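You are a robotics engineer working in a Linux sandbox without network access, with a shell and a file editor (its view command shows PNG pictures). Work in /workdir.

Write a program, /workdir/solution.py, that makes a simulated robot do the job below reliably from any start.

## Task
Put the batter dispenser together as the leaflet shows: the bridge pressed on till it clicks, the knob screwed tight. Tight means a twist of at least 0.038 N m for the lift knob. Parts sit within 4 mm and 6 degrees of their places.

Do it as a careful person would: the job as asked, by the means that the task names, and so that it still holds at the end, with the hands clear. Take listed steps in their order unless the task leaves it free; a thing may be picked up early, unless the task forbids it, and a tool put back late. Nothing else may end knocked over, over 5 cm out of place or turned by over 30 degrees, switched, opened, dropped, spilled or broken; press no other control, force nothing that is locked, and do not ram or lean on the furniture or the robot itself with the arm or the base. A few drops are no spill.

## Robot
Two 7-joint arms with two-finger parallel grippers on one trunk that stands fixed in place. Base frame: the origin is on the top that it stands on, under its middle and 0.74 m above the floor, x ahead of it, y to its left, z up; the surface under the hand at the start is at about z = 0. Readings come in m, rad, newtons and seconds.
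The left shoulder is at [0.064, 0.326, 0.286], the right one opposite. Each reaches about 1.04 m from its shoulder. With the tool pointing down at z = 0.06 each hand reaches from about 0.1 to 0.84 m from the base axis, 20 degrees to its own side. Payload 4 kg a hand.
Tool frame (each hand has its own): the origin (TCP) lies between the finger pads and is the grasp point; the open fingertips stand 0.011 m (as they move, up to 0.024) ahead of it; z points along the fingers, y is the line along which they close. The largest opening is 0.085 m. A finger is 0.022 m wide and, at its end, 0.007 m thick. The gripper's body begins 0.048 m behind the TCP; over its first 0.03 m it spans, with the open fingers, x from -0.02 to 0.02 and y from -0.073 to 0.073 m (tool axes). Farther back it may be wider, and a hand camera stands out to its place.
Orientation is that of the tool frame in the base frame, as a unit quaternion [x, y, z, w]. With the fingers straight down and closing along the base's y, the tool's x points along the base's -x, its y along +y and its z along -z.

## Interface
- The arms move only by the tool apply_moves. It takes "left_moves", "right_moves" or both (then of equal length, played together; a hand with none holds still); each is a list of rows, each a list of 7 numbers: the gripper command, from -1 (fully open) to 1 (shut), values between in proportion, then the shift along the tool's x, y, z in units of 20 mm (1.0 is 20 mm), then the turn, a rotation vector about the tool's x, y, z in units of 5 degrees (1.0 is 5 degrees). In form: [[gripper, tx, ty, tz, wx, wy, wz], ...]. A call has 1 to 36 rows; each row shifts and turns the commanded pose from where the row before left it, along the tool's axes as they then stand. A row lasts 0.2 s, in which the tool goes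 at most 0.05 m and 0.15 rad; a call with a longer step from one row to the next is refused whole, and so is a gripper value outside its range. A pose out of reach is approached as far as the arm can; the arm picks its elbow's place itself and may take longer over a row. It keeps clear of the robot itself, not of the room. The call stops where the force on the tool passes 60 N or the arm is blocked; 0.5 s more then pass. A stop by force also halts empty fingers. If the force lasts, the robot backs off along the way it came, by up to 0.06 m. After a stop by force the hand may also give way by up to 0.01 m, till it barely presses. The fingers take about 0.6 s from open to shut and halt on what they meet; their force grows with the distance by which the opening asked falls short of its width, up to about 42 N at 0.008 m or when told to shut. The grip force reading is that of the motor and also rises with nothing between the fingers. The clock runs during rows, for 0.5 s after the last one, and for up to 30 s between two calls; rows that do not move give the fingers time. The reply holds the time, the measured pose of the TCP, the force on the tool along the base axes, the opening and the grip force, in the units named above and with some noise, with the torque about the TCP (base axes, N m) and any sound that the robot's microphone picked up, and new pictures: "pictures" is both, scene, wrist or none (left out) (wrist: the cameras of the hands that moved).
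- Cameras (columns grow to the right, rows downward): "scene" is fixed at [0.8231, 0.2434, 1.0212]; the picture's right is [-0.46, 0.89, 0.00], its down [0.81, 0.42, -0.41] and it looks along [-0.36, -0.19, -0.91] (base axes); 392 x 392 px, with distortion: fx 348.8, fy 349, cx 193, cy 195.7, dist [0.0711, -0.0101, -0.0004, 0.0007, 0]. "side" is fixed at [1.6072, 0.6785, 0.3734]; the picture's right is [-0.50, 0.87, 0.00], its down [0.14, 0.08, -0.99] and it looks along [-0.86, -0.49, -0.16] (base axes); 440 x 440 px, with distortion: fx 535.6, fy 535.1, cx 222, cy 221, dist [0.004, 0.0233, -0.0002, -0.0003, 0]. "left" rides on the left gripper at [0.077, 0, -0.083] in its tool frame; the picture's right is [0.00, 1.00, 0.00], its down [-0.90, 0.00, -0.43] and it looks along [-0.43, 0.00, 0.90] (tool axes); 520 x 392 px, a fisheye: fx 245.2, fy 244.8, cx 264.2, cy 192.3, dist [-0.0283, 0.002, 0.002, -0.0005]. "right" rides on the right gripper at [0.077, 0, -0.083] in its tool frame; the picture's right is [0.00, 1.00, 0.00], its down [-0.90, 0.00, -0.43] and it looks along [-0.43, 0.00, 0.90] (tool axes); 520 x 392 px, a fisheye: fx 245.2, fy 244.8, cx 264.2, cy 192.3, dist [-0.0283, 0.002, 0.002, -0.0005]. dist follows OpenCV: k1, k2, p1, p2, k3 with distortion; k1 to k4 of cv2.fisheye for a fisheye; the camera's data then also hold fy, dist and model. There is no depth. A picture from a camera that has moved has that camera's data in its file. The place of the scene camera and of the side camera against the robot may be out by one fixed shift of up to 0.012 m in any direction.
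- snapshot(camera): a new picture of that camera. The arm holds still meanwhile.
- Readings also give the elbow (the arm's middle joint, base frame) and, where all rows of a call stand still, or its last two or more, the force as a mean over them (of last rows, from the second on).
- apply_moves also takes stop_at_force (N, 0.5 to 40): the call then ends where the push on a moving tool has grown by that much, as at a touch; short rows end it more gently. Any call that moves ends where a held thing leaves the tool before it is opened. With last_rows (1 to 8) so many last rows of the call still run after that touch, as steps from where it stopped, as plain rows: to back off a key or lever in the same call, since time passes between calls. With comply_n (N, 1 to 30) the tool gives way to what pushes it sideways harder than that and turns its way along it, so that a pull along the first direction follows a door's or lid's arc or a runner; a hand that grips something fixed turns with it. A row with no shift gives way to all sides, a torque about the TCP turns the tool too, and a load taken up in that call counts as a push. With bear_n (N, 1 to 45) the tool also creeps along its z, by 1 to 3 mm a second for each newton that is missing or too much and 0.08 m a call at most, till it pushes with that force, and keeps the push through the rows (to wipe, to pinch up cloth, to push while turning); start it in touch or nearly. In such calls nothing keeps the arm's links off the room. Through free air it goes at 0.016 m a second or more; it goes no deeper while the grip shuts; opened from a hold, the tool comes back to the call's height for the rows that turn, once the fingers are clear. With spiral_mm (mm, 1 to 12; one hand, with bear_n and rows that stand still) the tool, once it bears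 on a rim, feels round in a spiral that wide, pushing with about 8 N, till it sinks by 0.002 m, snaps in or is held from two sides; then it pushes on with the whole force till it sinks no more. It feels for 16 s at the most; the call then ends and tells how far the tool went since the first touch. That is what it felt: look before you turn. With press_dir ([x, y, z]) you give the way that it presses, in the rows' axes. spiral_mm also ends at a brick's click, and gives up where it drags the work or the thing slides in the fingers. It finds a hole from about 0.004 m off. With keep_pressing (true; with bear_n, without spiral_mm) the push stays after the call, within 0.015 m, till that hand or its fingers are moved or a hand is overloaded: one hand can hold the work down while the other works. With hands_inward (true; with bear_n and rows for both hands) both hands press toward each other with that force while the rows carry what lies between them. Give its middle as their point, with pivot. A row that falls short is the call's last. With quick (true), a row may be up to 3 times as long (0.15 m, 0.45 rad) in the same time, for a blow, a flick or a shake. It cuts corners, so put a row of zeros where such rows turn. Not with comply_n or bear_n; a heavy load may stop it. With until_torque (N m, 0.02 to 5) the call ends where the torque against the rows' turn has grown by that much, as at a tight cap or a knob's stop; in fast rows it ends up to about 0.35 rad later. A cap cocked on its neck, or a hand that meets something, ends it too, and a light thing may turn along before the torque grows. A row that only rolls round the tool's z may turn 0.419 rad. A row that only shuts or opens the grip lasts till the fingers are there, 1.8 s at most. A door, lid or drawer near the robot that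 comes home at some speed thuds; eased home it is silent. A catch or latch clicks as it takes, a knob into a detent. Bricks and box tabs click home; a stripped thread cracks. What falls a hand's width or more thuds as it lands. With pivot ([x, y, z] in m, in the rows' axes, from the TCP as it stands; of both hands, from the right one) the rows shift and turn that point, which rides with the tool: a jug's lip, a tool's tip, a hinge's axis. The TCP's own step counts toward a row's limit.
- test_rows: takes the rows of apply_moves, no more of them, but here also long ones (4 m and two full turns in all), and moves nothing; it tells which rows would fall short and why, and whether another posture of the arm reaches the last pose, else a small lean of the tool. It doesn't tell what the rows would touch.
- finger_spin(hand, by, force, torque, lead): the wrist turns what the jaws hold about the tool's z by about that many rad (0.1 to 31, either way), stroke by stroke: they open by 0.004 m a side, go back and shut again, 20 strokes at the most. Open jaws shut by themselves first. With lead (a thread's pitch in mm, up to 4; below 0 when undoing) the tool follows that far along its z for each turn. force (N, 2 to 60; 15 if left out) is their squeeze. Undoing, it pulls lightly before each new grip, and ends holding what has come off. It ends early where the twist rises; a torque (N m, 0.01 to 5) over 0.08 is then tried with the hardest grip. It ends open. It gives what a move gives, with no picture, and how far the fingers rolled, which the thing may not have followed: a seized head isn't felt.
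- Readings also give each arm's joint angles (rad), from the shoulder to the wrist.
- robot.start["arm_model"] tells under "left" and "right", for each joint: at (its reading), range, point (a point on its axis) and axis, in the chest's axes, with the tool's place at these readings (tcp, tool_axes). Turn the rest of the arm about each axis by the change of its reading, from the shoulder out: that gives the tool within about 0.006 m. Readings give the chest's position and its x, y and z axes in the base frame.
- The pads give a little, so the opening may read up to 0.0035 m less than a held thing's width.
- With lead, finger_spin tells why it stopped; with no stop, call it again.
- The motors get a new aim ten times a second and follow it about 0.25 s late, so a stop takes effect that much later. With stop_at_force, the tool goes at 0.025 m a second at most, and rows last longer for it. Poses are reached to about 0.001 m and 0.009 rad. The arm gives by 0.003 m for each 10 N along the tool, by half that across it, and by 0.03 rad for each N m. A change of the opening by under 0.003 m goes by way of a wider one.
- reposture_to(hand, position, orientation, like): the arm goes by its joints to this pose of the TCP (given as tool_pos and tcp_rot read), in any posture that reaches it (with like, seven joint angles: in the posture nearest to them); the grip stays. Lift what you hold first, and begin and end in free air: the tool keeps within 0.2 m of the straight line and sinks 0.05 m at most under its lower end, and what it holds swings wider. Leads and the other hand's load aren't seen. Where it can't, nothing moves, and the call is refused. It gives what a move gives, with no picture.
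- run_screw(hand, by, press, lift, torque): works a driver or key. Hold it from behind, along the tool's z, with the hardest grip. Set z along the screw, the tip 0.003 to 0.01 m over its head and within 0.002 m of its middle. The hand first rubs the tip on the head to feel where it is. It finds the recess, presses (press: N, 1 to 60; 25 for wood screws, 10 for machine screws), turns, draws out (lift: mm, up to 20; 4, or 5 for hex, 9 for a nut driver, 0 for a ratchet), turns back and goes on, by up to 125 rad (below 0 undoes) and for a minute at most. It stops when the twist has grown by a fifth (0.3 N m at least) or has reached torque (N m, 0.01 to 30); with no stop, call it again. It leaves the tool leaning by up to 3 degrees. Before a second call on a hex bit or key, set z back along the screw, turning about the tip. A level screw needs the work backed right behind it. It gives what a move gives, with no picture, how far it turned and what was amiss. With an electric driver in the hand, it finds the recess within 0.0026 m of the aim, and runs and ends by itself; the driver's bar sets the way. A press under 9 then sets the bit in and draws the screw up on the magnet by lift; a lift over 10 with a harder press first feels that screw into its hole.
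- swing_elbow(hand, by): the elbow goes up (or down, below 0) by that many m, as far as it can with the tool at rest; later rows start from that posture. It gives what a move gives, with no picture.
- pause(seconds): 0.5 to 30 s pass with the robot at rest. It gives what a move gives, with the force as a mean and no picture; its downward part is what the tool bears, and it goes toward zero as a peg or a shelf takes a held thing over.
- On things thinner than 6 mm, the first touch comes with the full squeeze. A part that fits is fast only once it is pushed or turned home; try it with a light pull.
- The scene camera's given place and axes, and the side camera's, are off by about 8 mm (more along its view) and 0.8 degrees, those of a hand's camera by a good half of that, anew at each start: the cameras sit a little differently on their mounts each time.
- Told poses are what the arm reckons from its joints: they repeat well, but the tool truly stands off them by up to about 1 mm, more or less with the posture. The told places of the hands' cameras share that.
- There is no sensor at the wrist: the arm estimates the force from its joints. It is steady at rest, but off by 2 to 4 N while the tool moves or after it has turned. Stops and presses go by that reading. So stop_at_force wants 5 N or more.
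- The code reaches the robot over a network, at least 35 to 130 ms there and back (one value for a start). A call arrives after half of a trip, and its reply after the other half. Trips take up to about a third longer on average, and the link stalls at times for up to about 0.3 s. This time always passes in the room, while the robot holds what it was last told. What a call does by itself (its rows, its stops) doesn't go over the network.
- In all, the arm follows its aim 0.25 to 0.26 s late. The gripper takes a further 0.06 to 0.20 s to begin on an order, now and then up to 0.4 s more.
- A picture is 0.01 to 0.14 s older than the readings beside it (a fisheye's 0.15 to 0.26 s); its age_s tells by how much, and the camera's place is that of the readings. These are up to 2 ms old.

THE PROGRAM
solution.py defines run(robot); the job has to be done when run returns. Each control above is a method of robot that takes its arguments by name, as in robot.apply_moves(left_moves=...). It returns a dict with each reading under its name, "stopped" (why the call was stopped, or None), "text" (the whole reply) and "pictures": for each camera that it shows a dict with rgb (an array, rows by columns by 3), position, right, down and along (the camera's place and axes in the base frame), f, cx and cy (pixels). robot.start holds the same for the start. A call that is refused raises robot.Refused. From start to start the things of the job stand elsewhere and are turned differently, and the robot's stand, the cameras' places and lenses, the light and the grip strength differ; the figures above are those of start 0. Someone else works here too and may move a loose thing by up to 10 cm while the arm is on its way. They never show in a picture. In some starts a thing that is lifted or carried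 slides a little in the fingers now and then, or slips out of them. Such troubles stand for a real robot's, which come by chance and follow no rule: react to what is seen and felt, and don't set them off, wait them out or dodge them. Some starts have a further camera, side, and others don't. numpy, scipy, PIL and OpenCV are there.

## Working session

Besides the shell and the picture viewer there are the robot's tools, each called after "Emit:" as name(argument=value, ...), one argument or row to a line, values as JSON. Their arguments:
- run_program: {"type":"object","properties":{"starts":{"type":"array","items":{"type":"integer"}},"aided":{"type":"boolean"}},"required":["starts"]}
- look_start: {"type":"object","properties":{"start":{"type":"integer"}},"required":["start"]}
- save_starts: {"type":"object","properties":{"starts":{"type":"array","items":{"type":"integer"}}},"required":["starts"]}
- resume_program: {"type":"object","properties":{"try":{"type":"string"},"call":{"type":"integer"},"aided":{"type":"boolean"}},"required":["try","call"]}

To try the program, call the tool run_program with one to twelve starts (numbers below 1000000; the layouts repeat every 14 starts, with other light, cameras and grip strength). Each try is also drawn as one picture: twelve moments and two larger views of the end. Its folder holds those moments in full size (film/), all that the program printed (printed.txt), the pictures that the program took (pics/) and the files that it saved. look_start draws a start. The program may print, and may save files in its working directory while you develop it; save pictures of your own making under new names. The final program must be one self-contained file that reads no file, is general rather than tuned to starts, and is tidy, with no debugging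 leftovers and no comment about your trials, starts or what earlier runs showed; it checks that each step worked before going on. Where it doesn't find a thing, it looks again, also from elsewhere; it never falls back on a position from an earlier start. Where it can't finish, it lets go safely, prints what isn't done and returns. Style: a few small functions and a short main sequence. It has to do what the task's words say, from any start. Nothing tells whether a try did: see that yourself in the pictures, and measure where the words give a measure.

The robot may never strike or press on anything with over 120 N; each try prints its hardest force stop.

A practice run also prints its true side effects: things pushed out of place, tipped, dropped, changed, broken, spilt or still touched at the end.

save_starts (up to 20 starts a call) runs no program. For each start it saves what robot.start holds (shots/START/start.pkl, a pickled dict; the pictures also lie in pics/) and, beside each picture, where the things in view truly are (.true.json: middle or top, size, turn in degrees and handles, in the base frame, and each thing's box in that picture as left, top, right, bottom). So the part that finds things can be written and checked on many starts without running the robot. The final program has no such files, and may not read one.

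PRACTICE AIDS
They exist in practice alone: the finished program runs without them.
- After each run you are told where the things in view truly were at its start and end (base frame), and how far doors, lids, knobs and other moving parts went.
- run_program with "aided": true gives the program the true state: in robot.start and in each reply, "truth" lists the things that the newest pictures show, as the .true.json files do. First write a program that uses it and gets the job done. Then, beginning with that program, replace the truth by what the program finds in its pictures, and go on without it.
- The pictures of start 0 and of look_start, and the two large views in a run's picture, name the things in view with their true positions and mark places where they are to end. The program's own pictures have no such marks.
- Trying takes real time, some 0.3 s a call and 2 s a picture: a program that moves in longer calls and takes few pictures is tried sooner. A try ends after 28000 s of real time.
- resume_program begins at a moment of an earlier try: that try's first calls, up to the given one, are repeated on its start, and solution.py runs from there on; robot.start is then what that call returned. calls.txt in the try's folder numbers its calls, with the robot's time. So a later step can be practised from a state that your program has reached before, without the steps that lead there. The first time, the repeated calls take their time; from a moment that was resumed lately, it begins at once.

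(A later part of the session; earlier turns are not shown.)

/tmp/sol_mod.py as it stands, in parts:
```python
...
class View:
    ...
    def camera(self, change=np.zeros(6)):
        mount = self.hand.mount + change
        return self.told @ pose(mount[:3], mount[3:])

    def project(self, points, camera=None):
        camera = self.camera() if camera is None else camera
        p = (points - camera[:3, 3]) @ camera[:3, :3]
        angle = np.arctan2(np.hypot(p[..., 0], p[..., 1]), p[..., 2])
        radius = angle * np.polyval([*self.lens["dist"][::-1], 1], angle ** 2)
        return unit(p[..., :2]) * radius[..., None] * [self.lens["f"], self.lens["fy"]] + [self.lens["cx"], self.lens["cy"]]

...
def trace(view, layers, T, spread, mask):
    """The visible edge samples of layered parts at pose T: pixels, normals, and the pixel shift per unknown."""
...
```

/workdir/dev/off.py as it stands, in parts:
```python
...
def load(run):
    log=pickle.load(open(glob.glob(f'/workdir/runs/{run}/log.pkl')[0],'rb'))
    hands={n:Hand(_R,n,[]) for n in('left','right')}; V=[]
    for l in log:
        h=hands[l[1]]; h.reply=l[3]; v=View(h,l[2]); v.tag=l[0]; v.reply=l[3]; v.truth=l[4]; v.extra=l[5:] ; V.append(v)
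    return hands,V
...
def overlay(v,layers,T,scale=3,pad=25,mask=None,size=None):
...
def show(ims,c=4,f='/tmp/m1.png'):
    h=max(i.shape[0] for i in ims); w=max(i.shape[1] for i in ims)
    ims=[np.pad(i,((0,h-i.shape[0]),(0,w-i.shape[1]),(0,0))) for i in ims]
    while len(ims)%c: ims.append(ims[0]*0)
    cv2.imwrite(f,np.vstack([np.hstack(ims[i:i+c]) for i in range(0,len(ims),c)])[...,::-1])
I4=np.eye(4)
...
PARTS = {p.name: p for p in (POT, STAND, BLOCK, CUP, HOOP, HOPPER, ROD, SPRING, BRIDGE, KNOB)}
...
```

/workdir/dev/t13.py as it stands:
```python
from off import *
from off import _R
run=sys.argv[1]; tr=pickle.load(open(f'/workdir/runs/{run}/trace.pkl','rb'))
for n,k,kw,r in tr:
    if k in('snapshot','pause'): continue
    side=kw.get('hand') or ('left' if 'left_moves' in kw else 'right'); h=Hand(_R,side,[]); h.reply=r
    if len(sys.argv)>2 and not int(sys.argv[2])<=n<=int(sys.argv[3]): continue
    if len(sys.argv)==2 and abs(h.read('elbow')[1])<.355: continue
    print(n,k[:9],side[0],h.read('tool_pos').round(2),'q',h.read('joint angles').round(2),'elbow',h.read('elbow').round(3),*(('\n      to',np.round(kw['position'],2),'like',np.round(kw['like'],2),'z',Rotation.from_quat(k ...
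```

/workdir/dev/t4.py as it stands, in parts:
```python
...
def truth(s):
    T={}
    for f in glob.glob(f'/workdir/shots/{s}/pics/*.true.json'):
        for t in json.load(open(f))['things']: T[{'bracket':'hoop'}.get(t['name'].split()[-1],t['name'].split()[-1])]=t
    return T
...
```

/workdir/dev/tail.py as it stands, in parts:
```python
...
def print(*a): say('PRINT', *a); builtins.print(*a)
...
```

```bash
cd /workdir/dev; grep -n "" ../runs/038_start91/dev.txt | sed -n '50,110p' | cut -c1-250
```

```text
50:seat hoop #171 v33 0.88 err(0.0 1.3 -0.6 -0.0d) tilt 0.5/1
51:== hopper from call 171
52:
53:plan hopper left cost 2.6 tilt 0
54:
55:plan hopper left cost 2.6 tilt 0
56:locate hopper #179 v34 0.95 err(-0.8 1.1 -1.3) tilt 0.0/0
57:locate hopper #182 v35 0.98 err(-0.9 0.8 -1.0) tilt 0.0/0
58:gripped hopper #187 410s l [0.2309 0.5436 0.1336] F [-0.1 -1.1 -0.5] M 0.150 w 0.0039 26.5 true [0.198, 0.509, 0.069] [0.009, 0.129] -74.0 0
59:low way hopper #189 414s l [0.2302 0.5437 0.2845] F [-0.2  0.6 -3.1] M 0.020 w 0.0039 26.5 true [0.198, 0.509, 0.22] [0.159, 0.28] -74.0 0 off [-94.5 252.5 -51.5]
60:in hand hopper #205 v37 0.85 err(0.7 2.4 -0.4) tilt 0.3/1 d [-0.4 -0.9 -0.4] [ 0.2 -0.1  0. ]
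61:locate stand #205 v37 0.87 err(-0.1 1.4 0.0 -0.6d) tilt 0.0/0
62:refine hoop #205 v37 0.91 err(0.2 1.0 -0.4 -0.8d) tilt 0.6/1
63:   #208 464s apply_moves refine hoop stopped in row 32 (left hand): the force on the tool changed by as much as was asked; the commanded pose now lies on the row's line, as far along as the tool got
64:down hopper #208 464s l [ 0.2    -0.022   0.1775] F [ 2.5  3.3 -0.9] M -0.010 w 0.0039 26.8 true [0.191, 0.025, 0.113] [0.053, 0.174] 161.0 1 off [-0.1 -0.4 -1.1]
65:seat hopper #219 v39 0.91 err(0.5 1.3 0.0) tilt 0.4/1
66:== rod from call 219
67:
68:plan rod left cost 0.0 tilt 0
69:
70:plan rod left cost 0.0 tilt 0
71:locate block #225 v40 0.82 err(0.2 1.3 0.0 0.2d) tilt 0.0/0
72:locate block #228 v41 0.86 err(0.2 1.1 0.0 0.3d) tilt 0.0/0
73:gripped rod #233 502s l [ 0.3165 -0.2067  0.162 ] F [ 0.9  0.6 -1.4] M 0.180 w 0.0055 28.6 true [0.316, -0.207, 0.096] [0.008, 0.184] -57.0 0
74:low way rod #235 504s l [ 0.3166 -0.2064  0.2422] F [ 1.4 -1.9 -2.3] M 0.210 w 0.0055 28.0 true [0.316, -0.206, 0.176] [0.088, 0.264] -57.0 0 off [  94.6 -126.2 -121.8]
75:   INJECTED DROP [0.3166, -0.2066, 0.364]
76:PRINT Trying again: the rod slipped out.
77:   truth {'name': 'valve rod', 'centre': [0.315, -0.207, 0.096], 'size': [0.022, 0.022, 0.176], 'yaw': -60.0, 'tilt': 0, 'foot_top_z': [0.008, 0.184]}
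78:   #240 515s apply_moves low way rod left hand out of reach, approached as far as the arm can: row 5 (row 5: joint 6 at its end (1 is at the shoulder); short by 0.012 m and 0.0 rad)
79:   truth {'name': 'valve rod', 'centre': [0.315, -0.207, 0.096], 'size': [0.022, 0.022, 0.176], 'yaw': -60.0, 'tilt': 0, 'foot_top_z': [0.008, 0.184]}
80:last rod #254 v45 0.00 err(1.5 0.5 202.0) tilt 0.1/0
81:far rod #254 v45 0.31 err(-93.3 87.5 -88.6) tilt 93.0/0
82:near rod #254 v45 0.41 err(-89.8 88.3 -82.8) tilt 89.7/0
83:   REFUSED reposture_to near rod it found no way there; nothing moved {'position': array([ 0.1 , -0.28,  0.32]), 'like': array([ 1.5 ,  0.78,  0.  ,  0.64, -0.  ,  1.72, -0.3 ])} [0.826, 0.365, -0.073, 0.545, 0.141, 1.646, -0.208]
84:   REFUSED reposture_to near rod it found no way there; nothing moved {'position': array([ 0.1 , -0.28,  0.32]), 'like': array([ 1.5 ,  0.78,  0.  ,  0.64, -0.  ,  1.72, -0.3 ])} [1.159, 0.567, -0.045, 0.606, 0.075, 1.672, -0.251]
85:   REFUSED reposture_to near rod it found no way there; nothing moved {'position': array([ 0.1 , -0.28,  0.32]), 'like': array([ 1.5 ,  0.78,  0.  ,  0.64, -0.  ,  1.72, -0.3 ])} [1.332, 0.679, -0.023, 0.618, 0.04, 1.7, -0.274]
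86:   REFUSED reposture_to near rod it found no way there; nothing moved {'position': array([ 0.1 , -0.28,  0.32]), 'like': array([ 1.5 ,  0.78,  0.  ,  0.64, -0.  ,  1.72, -0.3 ])} [1.403, 0.73, -0.044, 0.635, 0.042, 1.707, -0.293]
87:   #286 612s apply_moves near rod left hand out of reach, approached as far as the arm can: row 2 (row 2: the arm would meet the other arm; short by 0.017 m and 0.035 rad)
88:   REFUSED reposture_to near rod it found no way there; nothing moved {'position': array([ 0.1 , -0.28,  0.32]), 'like': array([ 1.5 ,  0.78,  0.  ,  0.64, -0.  ,  1.72, -0.3 ])} [1.433, 0.747, -0.051, 0.644, 0.042, 1.705, -0.307]
89:   REFUSED reposture_to near rod it found no way there; nothing moved {'position': array([ 0.12, -0.28,  0.33]), 'like': array([ 1.47,  0.76, -0.03,  0.64,  0.02,  1.71, -0.3 ])} [1.433, 0.747, -0.051, 0.644, 0.042, 1.705, -0.307]
90:   REFUSED reposture_to near rod it found no way there; nothing moved {'position': array([ 0.13, -0.28,  0.34]), 'like': array([ 1.45,  0.76, -0.04,  0.64,  0.03,  1.71, -0.31])} [1.433, 0.747, -0.051, 0.644, 0.042, 1.705, -0.307]
91:   REFUSED reposture_to near rod it found no way there; nothing moved {'position': array([ 0.13, -0.27,  0.34]), 'like': array([ 1.44,  0.75, -0.04,  0.64,  0.04,  1.71, -0.31])} [1.433, 0.747, -0.051, 0.644, 0.042, 1.705, -0.307]
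92:   REFUSED reposture_to near rod it found no way there; nothing moved {'position': array([ 0.13, -0.27,  0.34]), 'like': array([ 1.44,  0.75, -0.05,  0.64,  0.04,  1.71, -0.31])} [1.433, 0.747, -0.051, 0.644, 0.042, 1.705, -0.307]
93:   REFUSED reposture_to near rod it found no way there; nothing moved {'position': array([ 0.13, -0.27,  0.34]), 'like': array([ 1.44,  0.75, -0.04,  0.64,  0.04,  1.71, -0.31])} [1.435, 0.75, -0.051, 0.637, 0.042, 1.709, -0.307]
94:   #288 614s apply_moves near rod left hand out of reach, approached as far as the arm can: row 1 (row 1: the arm would meet the other arm; short by 0.003 m and 0.0 rad)
95:   REFUSED reposture_to near rod it found no way there; nothing moved {'position': array([ 0.13, -0.28,  0.34]), 'like': array([ 1.45,  0.76, -0.04,  0.64,  0.03,  1.71, -0.31])} [1.435, 0.749, -0.051, 0.642, 0.042, 1.705, -0.309]
96:   REFUSED reposture_to near rod it found no way there; nothing moved {'position': array([ 0.13, -0.28,  0.34]), 'like': array([ 1.45,  0.75, -0.04,  0.64,  0.03,  1.71, -0.31])} [1.435, 0.749, -0.051, 0.642, 0.042, 1.705, -0.309]
97:   #289 615s apply_moves near rod left hand out of reach, approached as far as the arm can: row 1 (row 1: the arm would meet the other arm; short by 0.005 m and 0.017 rad)
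98:   REFUSED reposture_to near rod it found no way there; nothing moved {'position': array([ 0.13, -0.28,  0.34]), 'like': array([ 1.45,  0.76, -0.04,  0.64,  0.03,  1.71, -0.31])} [1.435, 0.749, -0.051, 0.642, 0.042, 1.705, -0.309]
99:   #290 616s apply_moves near rod left hand out of reach, approached as far as the arm can: row 1 (row 1: the arm would meet the other arm; short by 0.008 m and 0.017 rad)
100:   REFUSED reposture_to near rod it found no way there; nothing moved {'position': array([ 0.12, -0.28,  0.33]), 'like': array([ 1.47,  0.76, -0.03,  0.64,  0.02,  1.71, -0.3 ])} [1.435, 0.749, -0.051, 0.642, 0.042, 1.705, -0.309]
101:   REFUSED reposture_to near rod it found no way there; nothing moved {'position': array([ 0.12, -0.28,  0.33]), 'like': array([ 1.46,  0.76, -0.03,  0.64,  0.03,  1.71, -0.3 ])} [1.435, 0.749, -0.051, 0.642, 0.042, 1.705, -0.309]
102:   REFUSED reposture_to near rod it found no way there; nothing moved {'position': array([ 0.13, -0.28,  0.33]), 'like': array([ 1.45,  0.76, -0.04,  0.64,  0.03,  1.71, -0.3 ])} [1.435, 0.749, -0.051, 0.642, 0.042, 1.705, -0.309]
103:   #291 617s apply_moves near rod left hand out of reach, approached as far as the arm can: row 1 (row 1: the arm would meet the other arm; short by 0.01 m and 0.017 rad)
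104:   REFUSED reposture_to near rod it found no way there; nothing moved {'position': array([ 0.12, -0.28,  0.33]), 'like': array([ 1.46,  0.76, -0.03,  0.64,  0.03,  1.71, -0.3 ])} [1.435, 0.749, -0.051, 0.642, 0.042, 1.705, -0.309]
105:   #292 618s apply_moves near rod left hand out of reach, approached as far as the arm can: row 1 (row 1: the arm would meet the other arm; short by 0.013 m and 0.017 rad)
106:   REFUSED reposture_to near rod it found no way there; nothing moved {'position': array([ 0.12, -0.28,  0.33]), 'like': array([ 1.47,  0.76, -0.03,  0.64,  0.02,  1.71, -0.3 ])} [1.435, 0.749, -0.051, 0.642, 0.042, 1.705, -0.309]
107:   REFUSED reposture_to near rod it found no way there; nothing moved {'position': array([ 0.12, -0.28,  0.33]), 'like': array([ 1.46,  0.76, -0.03,  0.64,  0.02,  1.71, -0.3 ])} [1.435, 0.749, -0.051, 0.642, 0.042, 1.705, -0.309]
108:   #293 619s apply_moves near rod left hand out of reach, approached as far as the arm can: row 1 (row 1: the arm would meet the other arm; short by 0.015 m and 0.035 rad)
109:   REFUSED reposture_to near rod it found no way there; nothing moved {'position': array([ 0.12, -0.28,  0.33]), 'like': array([ 1.47,  0.76, -0.03,  0.64,  0.02,  1.71, -0.3 ])} [1.435, 0.749, -0.051, 0.642, 0.042, 1.705, -0.309]
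110:   #294 619s apply_moves near rod left hand out of reach, approached as far as the arm can: row 1 (row 1: the arm would meet the other arm; short by 0.018 m and 0.035 rad)
```

```bash
cd /workdir/dev; grep -n "" ../runs/038_start91/dev.txt | sed -n '110,2000p' | grep -v "REFUSED\|would meet the other" | cut -c1-250 | head -70; python t13.py 038_start91 240 290 | cut -c1-170
```

```text
134:PRINT Trying again: the left arm found no way.
135:   truth {'name': 'valve rod', 'centre': [0.315, -0.207, 0.096], 'size': [0.022, 0.022, 0.176], 'yaw': -60.0, 'tilt': 0, 'foot_top_z': [0.008, 0.184]}
137:   truth {'name': 'valve rod', 'centre': [0.315, -0.207, 0.096], 'size': [0.022, 0.022, 0.176], 'yaw': -60.0, 'tilt': 0, 'foot_top_z': [0.008, 0.184]}
138:last rod #318 v57 0.00 err(1.5 0.5 202.0) tilt 0.1/0
139:far rod #318 v57 0.27 err(-93.8 88.7 -88.6) tilt 93.0/0
140:near rod #318 v57 0.34 err(-89.2 89.3 -81.6) tilt 95.1/0
195:PRINT Trying again: the left arm found no way.
196:   truth {'name': 'valve rod', 'centre': [0.315, -0.207, 0.096], 'size': [0.022, 0.022, 0.176], 'yaw': -60.0, 'tilt': 0, 'foot_top_z': [0.008, 0.184]}
198:   truth {'name': 'valve rod', 'centre': [0.315, -0.207, 0.096], 'size': [0.022, 0.022, 0.176], 'yaw': -60.0, 'tilt': 0, 'foot_top_z': [0.008, 0.184]}
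199:last rod #382 v69 0.00 err(1.5 0.5 202.0) tilt 0.1/0
200:far rod #382 v69 0.33 err(-119.2 27.9 -88.6) tilt 93.0/0
201:near rod #382 v69 0.34 err(-119.8 22.7 -83.6) tilt 93.5/0
251:PRINT Trying again: the left arm found no way.
252:   truth {'name': 'valve rod', 'centre': [0.315, -0.207, 0.096], 'size': [0.022, 0.022, 0.176], 'yaw': -60.0, 'tilt': 0, 'foot_top_z': [0.008, 0.184]}
254:   truth {'name': 'valve rod', 'centre': [0.315, -0.207, 0.096], 'size': [0.022, 0.022, 0.176], 'yaw': -60.0, 'tilt': 0, 'foot_top_z': [0.008, 0.184]}
255:last rod #446 v81 0.00 err(1.5 0.5 202.0) tilt 0.1/0
256:far rod #446 v81 0.27 err(-97.3 89.3 -88.6) tilt 93.0/0
257:near rod #446 v81 0.35 err(-91.6 87.5 -87.3) tilt 96.6/0
312:PRINT Trying again: the left arm found no way.
313:   truth {'name': 'valve rod', 'centre': [0.315, -0.207, 0.096], 'size': [0.022, 0.022, 0.176], 'yaw': -60.0, 'tilt': 0, 'foot_top_z': [0.008, 0.184]}
315:   truth {'name': 'valve rod', 'centre': [0.315, -0.207, 0.096], 'size': [0.022, 0.022, 0.176], 'yaw': -60.0, 'tilt': 0, 'foot_top_z': [0.008, 0.184]}
316:last rod #510 v93 0.00 err(1.5 0.5 202.0) tilt 0.1/0
317:far rod #510 v93 0.43 err(-92.1 85.9 -88.6) tilt 93.0/0
318:near rod #510 v93 0.39 err(-89.8 88.2 -83.1) tilt 91.8/0
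320:last rod #551 v105 0.00 err(-52.4 -175.0 -88.6) tilt 93.0/0
321:far rod #551 v105 0.15 err(32.0 -103.9 -88.6) tilt 93.0/0
322:near rod #551 v105 0.95 err(-114.9 -362.4 -48.7) tilt 76.7/0
323:
324:plan rod right cost 289.5 tilt 77
325:
326:plan rod left cost 300.1 tilt 97
327:PRINT Trying again: the hand did not get to the rod.
328:   truth {'name': 'valve rod', 'centre': [0.315, -0.207, 0.096], 'size': [0.022, 0.022, 0.176], 'yaw': -60.0, 'tilt': 0, 'foot_top_z': [0.008, 0.184]}
329:   truth {'name': 'valve rod', 'centre': [0.315, -0.207, 0.096], 'size': [0.022, 0.022, 0.176], 'yaw': -60.0, 'tilt': 0, 'foot_top_z': [0.008, 0.184]}
418:PRINT Trying again: the left arm found no way.
419:   truth {'name': 'valve rod', 'centre': [0.315, -0.207, 0.096], 'size': [0.022, 0.022, 0.176], 'yaw': -60.0, 'tilt': 0, 'foot_top_z': [0.008, 0.184]}
420:   #587 1091s apply_moves plan rod left hand out of reach, approached as far as the arm can: row 2 (row 2: joint 6 at its end (1 is at the shoulder); short by 0.007 m and 0.0 rad)
421:   truth {'name': 'valve rod', 'centre': [0.315, -0.207, 0.096], 'size': [0.022, 0.022, 0.176], 'yaw': -60.0, 'tilt': 0, 'foot_top_z': [0.008, 0.184]}
510:PRINT Trying again: the left arm found no way.
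511:   truth {'name': 'valve rod', 'centre': [0.315, -0.207, 0.096], 'size': [0.022, 0.022, 0.176], 'yaw': -60.0, 'tilt': 0, 'foot_top_z': [0.008, 0.184]}
512:   #622 1121s apply_moves plan rod left hand out of reach, approached as far as the arm can: row 1 (row 1: joint 6 at its end (1 is at the shoulder); short by 0.007 m and 0.0 rad)
513:   truth {'name': 'valve rod', 'centre': [0.315, -0.207, 0.096], 'size': [0.022, 0.022, 0.176], 'yaw': -60.0, 'tilt': 0, 'foot_top_z': [0.008, 0.184]}
608:PRINT Trying again: the left arm found no way.
609:   truth {'name': 'valve rod', 'centre': [0.315, -0.207, 0.096], 'size': [0.022, 0.022, 0.176], 'yaw': -60.0, 'tilt': 0, 'foot_top_z': [0.008, 0.184]}
610:   #657 1150s apply_moves plan rod left hand out of reach, approached as far as the arm can: row 1 (row 1: joint 6 at its end (1 is at the shoulder); short by 0.009 m and 0.0 rad)
611:   truth {'name': 'valve rod', 'centre': [0.315, -0.207, 0.096], 'size': [0.022, 0.022, 0.176], 'yaw': -60.0, 'tilt': 0, 'foot_top_z': [0.008, 0.184]}
706:PRINT Trying again: the left arm found no way.
707:PRINT Not done: too many tries failed. Not mounted: rod, spring, bridge, knob.
708:   #692 1179s apply_moves plan rod left hand out of reach, approached as far as the arm can: row 1 (row 1: joint 6 at its end (1 is at the shoulder); short by 0.009 m and 0.0 rad)
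709:END #694 1184s cpu 197 real 1480 {'cpu': 197, 'reposture_to ': 509, 'reposture_to  n': 113, 'pause ': 109, 'pause  n': 106, 'snapshot ': 125, 'snapshot  n': 106, 'apply_moves ': 322, 'apply_moves  n': 308, 'apply_moves stop_at_force': 250, 'apply
240 apply_mov l [ 0.32 -0.21  0.4 ] q [ 1.12  0.86 -0.02  0.22  0.02  2.07  0.13] elbow [0.204 0.047 0.562]
241 apply_mov l [ 0.32 -0.21  0.4 ] q [ 1.12  0.86 -0.02  0.22  0.02  2.07  0.13] elbow [0.204 0.047 0.562]
242 reposture l [ 0.18 -0.1   0.32] q [ 1.27  0.34 -0.04  1.41  0.01  1.4  -0.03] elbow [0.106 0.2   0.683] 
      to [ 0.18 -0.1   0.32] like [ 1.3   0.33  0.    1.41  0.    1.4  -0.03] z [ 0.  0. -1.]
243 apply_mov l [ 0.18 -0.1   0.32] q [ 1.27  0.34 -0.04  1.41  0.01  1.4  -0.03] elbow [0.107 0.199 0.683]
246 apply_mov l [ 0.37 -0.04  0.32] q [ 0.89  0.42  0.03  1.27 -0.01  1.44  0.4 ] elbow [0.173 0.2   0.67 ]
249 apply_mov l [ 0.42 -0.18  0.32] q [ 0.96  0.84  0.06  0.52 -0.04  1.78  0.34] elbow [0.244 0.075 0.565]
252 apply_mov l [ 0.21 -0.27  0.32] q [ 1.34  0.83  0.04  0.55 -0.03  1.76 -0.04] elbow [0.137 0.029 0.57 ]
255 reposture l [0.38 0.22 0.5 ] q [ 0.34  0.1   0.02  1.13  0.    1.91 -2.42] elbow [0.101 0.321 0.705] 
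      to [0.38 0.22 0.5 ] like [ 0.33  0.1   0.    1.13 -0.    1.91 -2.43] z [ 0.  0. -1.]
258 reposture l [0.38 0.22 0.5 ] q [ 0.31  0.1  -0.01  1.13 -0.    1.91 -0.33] elbow [0.102 0.322 0.704] 
      to [0.38 0.22 0.5 ] like [ 0.33  0.1   0.    1.13 -0.    1.91 -0.33] z [ 0.  0. -1.]
261 reposture l [0.45 0.3  0.5 ] q [ 0.16 -0.28  0.02  1.7   0.11  1.03 -0.16] elbow [-0.056  0.354  0.69 ] 
      to [0.45 0.3  0.5 ] like [ 0.14 -0.29  0.    1.71  0.1   1.03 -0.16] z [ 0.64  0.   -0.76]
264 reposture l [0.41 0.26 0.5 ] q [-0.    0.12  0.06  1.15 -0.32  1.88  1.56] elbow [0.112 0.335 0.703] 
      to [0.41 0.26 0.5 ] like [-0.05  0.13  0.    1.15 -0.31  1.88  1.55] z [-0.01 -0.3  -0.96]
267 reposture l [0.44 0.3  0.88] q [ 0.19 -0.07 -0.07  0.48  0.24  1.55 -0.11] elbow [0.032 0.341 0.706] 
      to [0.44 0.3  0.88] like [ 0.32 -0.08  0.    0.5   0.29  1.54 -0.13] z [ 0.93  0.   -0.36]
268 reposture r [ 0.38 -0.22  0.5 ] q [ 0.31  0.1  -0.02  1.13  0.    1.91 -2.43] elbow [ 0.102 -0.322  0.704] 
      to [ 0.38 -0.22  0.5 ] like [ 0.33  0.1   0.    1.13  0.    1.91 -2.43] z [ 0.  0. -1.]
271 reposture r [ 0.38 -0.22  0.5 ] q [ 0.28  0.1  -0.06  1.12  0.01  1.92 -0.34] elbow [ 0.104 -0.323  0.704] 
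      to [ 0.38 -0.22  0.5 ] like [ 0.33  0.1   0.    1.13 -0.    1.91 -0.33] z [ 0.  0. -1.]
274 reposture r [ 0.45 -0.3   0.5 ] q [ 0.14 -0.29  0.01  1.7   0.1   1.03 -0.15] elbow [-0.057 -0.352  0.69 ] 
      to [ 0.45 -0.3   0.5 ] like [ 0.14 -0.29  0.    1.71  0.1   1.03 -0.16] z [ 0.64  0.   -0.76]
277 reposture r [ 0.41 -0.26  0.5 ] q [-0.05  0.12 -0.    1.15 -0.31  1.87  1.56] elbow [ 0.111 -0.338  0.703] 
      to [ 0.41 -0.26  0.5 ] like [-0.05  0.13  0.    1.15 -0.31  1.88  1.55] z [-0.01  0.3  -0.96]
280 reposture r [ 0.44 -0.3   0.88] q [ 0.29 -0.07 -0.01  0.49  0.28  1.54 -0.12] elbow [ 0.032 -0.344  0.705] 
      to [ 0.44 -0.3   0.88] like [ 0.32 -0.08  0.    0.5   0.29  1.54 -0.13] z [ 0.93  0.   -0.36]
281 apply_mov l [0.44 0.3  0.88] q [ 0.19 -0.07 -0.07  0.48  0.24  1.55 -0.11] elbow [0.032 0.341 0.706]
282 reposture l [ 0.45 -0.08  0.62] q [ 0.83  0.36 -0.07  0.55  0.14  1.65 -0.21] elbow [0.166 0.223 0.679] 
      to [ 0.45 -0.08  0.62] like [ 0.85  0.36 -0.03  0.56  0.12  1.63 -0.2 ] z [ 0.44 -0.36 -0.83]
283 reposture l [ 0.31 -0.22  0.47] q [ 1.16  0.57 -0.04  0.61  0.08  1.67 -0.25] elbow [0.156 0.125 0.641] 
      to [ 0.31 -0.23  0.47] like [ 1.17  0.57 -0.02  0.6   0.06  1.67 -0.25] z [ 0.15 -0.25 -0.96]
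284 reposture l [ 0.21 -0.26  0.39] q [ 1.33  0.68 -0.02  0.62  0.04  1.7  -0.27] elbow [0.128 0.075 0.614] 
      to [ 0.21 -0.26  0.39] like [ 1.34  0.68 -0.01  0.62  0.03  1.69 -0.28] z [ 0.06 -0.14 -0.99]
285 reposture l [ 0.16 -0.27  0.36] q [ 1.4   0.73 -0.04  0.64  0.04  1.71 -0.29] elbow [0.112 0.055 0.6  ] 
      to [ 0.15 -0.27  0.36] like [ 1.42  0.73 -0.    0.63  0.01  1.7  -0.29] z [ 0.02 -0.07 -1.  ]
286 apply_mov l [ 0.13 -0.27  0.34] q [ 1.43  0.75 -0.05  0.64  0.04  1.7  -0.31] elbow [0.104 0.048 0.595]
287 apply_mov l [ 0.13 -0.28  0.34] q [ 1.44  0.75 -0.05  0.64  0.04  1.71 -0.31] elbow [0.104 0.047 0.594]
288 apply_mov l [ 0.13 -0.27  0.34] q [ 1.44  0.75 -0.05  0.64  0.04  1.7  -0.31] elbow [0.104 0.047 0.594]
289 apply_mov l [ 0.13 -0.27  0.34] q [ 1.44  0.75 -0.05  0.64  0.04  1.7  -0.31] elbow [0.104 0.047 0.594]
290 apply_mov l [ 0.13 -0.27  0.34] q [ 1.44  0.75 -0.05  0.64  0.04  1.7  -0.31] elbow [0.104 0.047 0.594]
```

```bash
cd /workdir/dev; cat > t61.py <<'E'
from off import *
import types
run=sys.argv[1]; 
hands,V=load(run)
class U(pickle.Unpickler):
    def find_class(s,m,n):
        if m.startswith(('<run','__main__','solution')): return getattr(sol_mod,n)
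        return super().find_class(m,n)
notes=U(open(f'/workdir/runs/{run}/notes.pkl','rb')).load()
st=pickle.load(open(f'/workdir/runs/{run}/states.pkl','rb')); s=list(st.values())[-1]
for h,x in zip(hands.values(),s['hands']): h.mount=x[0]
ims=[]
for spec in sys.argv[2:]:
    tag,v,n=spec.split(':'); v=int(v)
    for t,name,k,a in notes:
        if t==tag and k==v:
            print(t,name,k,a[0][:3,3],a[1])
            for w in V[v-int(n)+1:v+1]:
                ims.append(overlay(w,[(PARTS[name],I4)],a[0],size=400)); print(len(trace(w,[(PARTS[name],I4)],a[0],np.eye(12)[0],w.free)[0]))
show(ims)
E
python t61.py 038_start91 near:105:4 near:93:4
```

```text
near rod 105 [ 0.2047 -0.4839  0.027 ] 0.9473684210526315
10
0
0
9
near rod 93 [ 0.2616 -0.0388  0.0158] 0.3872659176029963
136
116
136
146
```

View /tmp/m1.png

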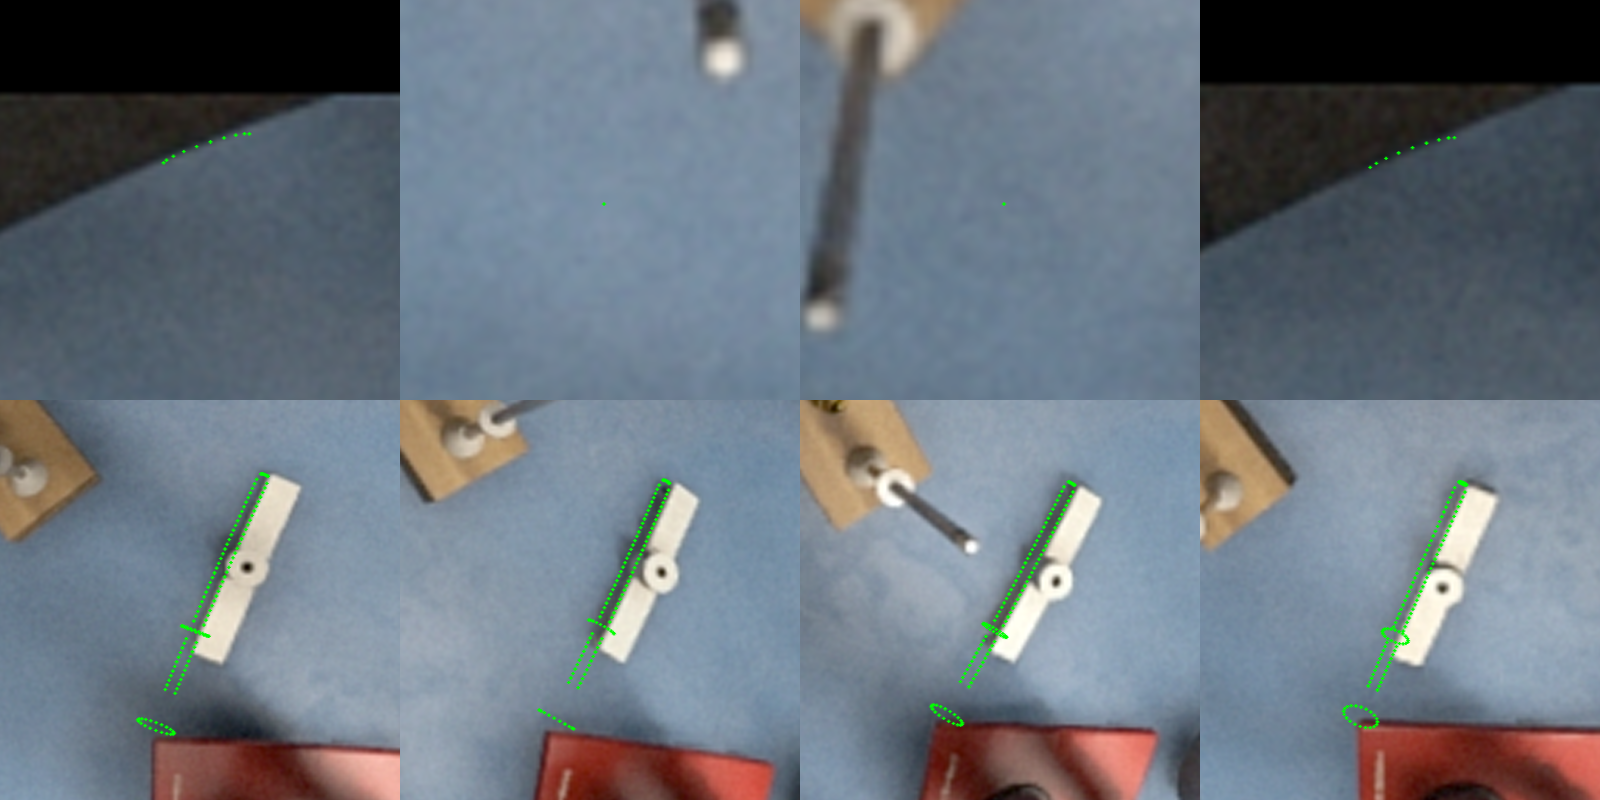

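```bash
cd /workdir/dev; grep -h "far bridge\|near bridge\|locate bridge" ../runs/038_start88/dev.txt | head -12 | cut -c1-140;  grep -h "far bridge\|near bridge\|locate bridge" ../runs/038_start93/dev.txt | head -8| cut -c1-140; grep -h "far hoop\|near hoop\|locate hoop\|seat hoop\|in hand hoop\|gripped hoop" ../runs/038_start89/dev.txt | cut -c1-140
```

```text
locate bridge #404 v64 0.94 err(-0.8 -0.9 0.0 0.2d) tilt 0.0/0
locate bridge #407 v65 0.92 err(-0.6 -0.9 0.0 0.0d) tilt 0.0/0
far bridge #436 v69 0.72 ERR[-0. -0. -1.] lean 0/180
near bridge #436 v69 0.78 ERR[-2. -1. -5.] lean 18/180
far bridge #450 v73 0.70 ERR[-2.  1. -1.] lean 0/180
near bridge #450 v73 0.80 ERR[-0. -1. -6.] lean 5/180
locate bridge #456 v74 0.55 ERR[ 5. -1. -6.] lean 5/180
far bridge #473 v78 0.71 ERR[-0.  0. -0.] lean 0/180
near bridge #473 v78 0.77 ERR[-0. -0.  1.] lean 12/180
locate bridge #482 v79 0.81 ERR[-1.  1.  1.] lean 12/180
locate bridge #485 v80 0.74 ERR[-1.  1.  1.] lean 12/180
locate bridge #594 v85 0.58 ERR[-4.  6. -0.] lean 0/180
locate bridge #426 v61 0.49 ERR[6. 1. 3.] lean 0/90
far bridge #443 v65 0.59 ERR[ 4. -0.  3.] lean 0/90
near bridge #443 v65 0.60 ERR[ 3. -2.  3.] lean 4/90
far bridge #483 v77 0.53 ERR[ 4. -2.  3.] lean 0/90
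near bridge #483 v77 0.57 ERR[ 3. -3.  4.] lean 3/90
locate bridge #489 v78 0.50 ERR[ 5. -2.  3.] lean 0/90
far bridge #506 v82 0.56 ERR[ 5. -0.  3.] lean 0/90
near bridge #506 v82 0.60 ERR[6. 0. 7.] lean 9/90
locate hoop #113 v22 0.87 err(0.3 0.2 0.0 -0.1d) tilt 0.0/0
locate hoop #116 v23 0.72 err(0.2 0.0 0.0 -0.0d) tilt 0.0/0
gripped hoop #121 302s r [0.3318 0.3074 0.035 ] F [-0.9 -0.4  0.6] M -0.020 w 0.0281 27.9 true [0.272, 0.292, 0.017] [0.0, 0.034] -75.0 0
far hoop #146 v27 0.24 ERR[-72.  92.   5.] lean 0/174
near hoop #146 v27 0.25 ERR[-84.  91.   7.] lean 9/174
   #182 433s apply_moves near hoop right hand out of reach, approached as far as the arm can: row 3 (row 3: the arm would meet the other arm
far hoop #187 v39 0.21 ERR[-78.  96.   5.] lean 0/174
near hoop #187 v39 0.24 ERR[-75.  89.   0.] lean 7/174
far hoop #203 v43 0.25 ERR[-81.  93.   5.] lean 0/174
near hoop #203 v43 0.25 ERR[-85.  99.   4.] lean 9/174
far hoop #244 v55 0.25 ERR[-83.  96.   5.] lean 0/174
near hoop #244 v55 0.28 ERR[-76.  85.   6.] lean 11/174
far hoop #260 v59 0.24 ERR[-82.  95.   5.] lean 0/174
near hoop #260 v59 0.29 ERR[-81.  91.  10.] lean 14/174
far hoop #300 v71 0.23 ERR[ 266. -367.    5.] lean 0/174
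near hoop #300 v71 0.32 ERR[ 261. -364.   -4.] lean 11/174
far hoop #316 v75 0.22 ERR[-73.  91.   5.] lean 0/174
near hoop #316 v75 0.24 ERR[  6. -98.  16.] lean 12/174
   #352 793s apply_moves near hoop right hand out of reach, approached as far as the arm can: row 2 (row 2: the arm would meet the other arm
far hoop #357 v87 0.20 ERR[85. 41.  5.] lean 0/174
near hoop #357 v87 0.27 ERR[105.  18.  15.] lean 8/174
far hoop #373 v91 0.22 ERR[-75.  90.   5.] lean 0/174
near hoop #373 v91 0.30 ERR[-47. -46.  12.] lean 13/174
   #408 911s apply_moves near hoop right hand out of reach, approached as far as the arm can: row 5 (row 5: the arm would meet the other arm
far hoop #413 v103 0.17 ERR[-70. 101.   5.] lean 0/174
near hoop #413 v103 0.39 ERR[ 0. 34. 13.] lean 5/174
   #415 923s apply_moves near hoop right hand out of reach, approached as far as the arm can: row 5 (row 5: joint 6 at its end (1 is at the 
far hoop #429 v107 0.25 ERR[-82.  94.   5.] lean 0/174
near hoop #429 v107 0.77 ERR[-18.   8.   8.] lean 3/174
locate hoop #436 v108 0.53 ERR[-21.   3.   8.] lean 3/174
far hoop #454 v112 0.26 ERR[-79.  96.   5.] lean 0/174
near hoop #454 v112 0.75 ERR[-18.   8.  10.] lean 3/174
locate hoop #460 v113 0.61 ERR[-18.   6.  10.] lean 3/174
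locate hoop #463 v114 0.62 ERR[-18.   7.  10.] lean 3/174
gripped hoop #468 1026s r [0.306  0.1144 0.0394] F [-0.8  0.2  0.2] M 0.000 w 0.0281 27.3 true [0.256, 0.139, 0.011] [-0.015, 0.038] 64.0 17
in hand hoop #479 v116 0.72 ERR[-17.  10.   2.] lean 2/171 d [-2.2  0.1  4.2] [-0.   2.  -0.8]
seat hoop #520 v118 0.58 ERR[-16.   9.   3.] lean 1/179
far hoop #534 v122 0.15 ERR[-172.  162. -139.] lean 0/179
near hoop #534 v122 0.63 ERR[-15.   9.  23.] lean 1/179
   #573 1218s apply_moves near hoop right hand out of reach, approached as far as the arm can: row 1 (row 1: the arm would meet the other ar
far hoop #575 v134 0.09 ERR[-181.  152. -139.] lean 0/179
near hoop #575 v134 0.19 ERR[-199.  165. -129.] lean 11/179
```

```bash
cd /workdir/dev; cat > t62.py <<'E'
from off import *
ims=[]
for run,name,vs in (('038_start88','bridge',(65,68,69,79,80)),('038_start93','bridge',(61,63,65,78,81)),('038_start89','hoop',(24,26,27,107,114))):
    hands,V=load(run)
    for i in vs:
        v=V[i]; c=v.project(np.array(v.truth[name]['centre'])); d=norm(v.camera()[:3,3]-v.truth[name]['centre']); r=(0.075 if name=='bridge' else .13)*245/d
        s=360/(2*r); M=np.array([[s,0,(r-c[0])*s],[0,s,(r-c[1])*s]])
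        ims.append(cv2.warpAffine((255*(v.lens['rgb']/255)**.75).astype(np.uint8),M,(360,360),flags=cv2.INTER_CUBIC))
show(ims,5)
E
python t62.py
```

```text
(no output)
```

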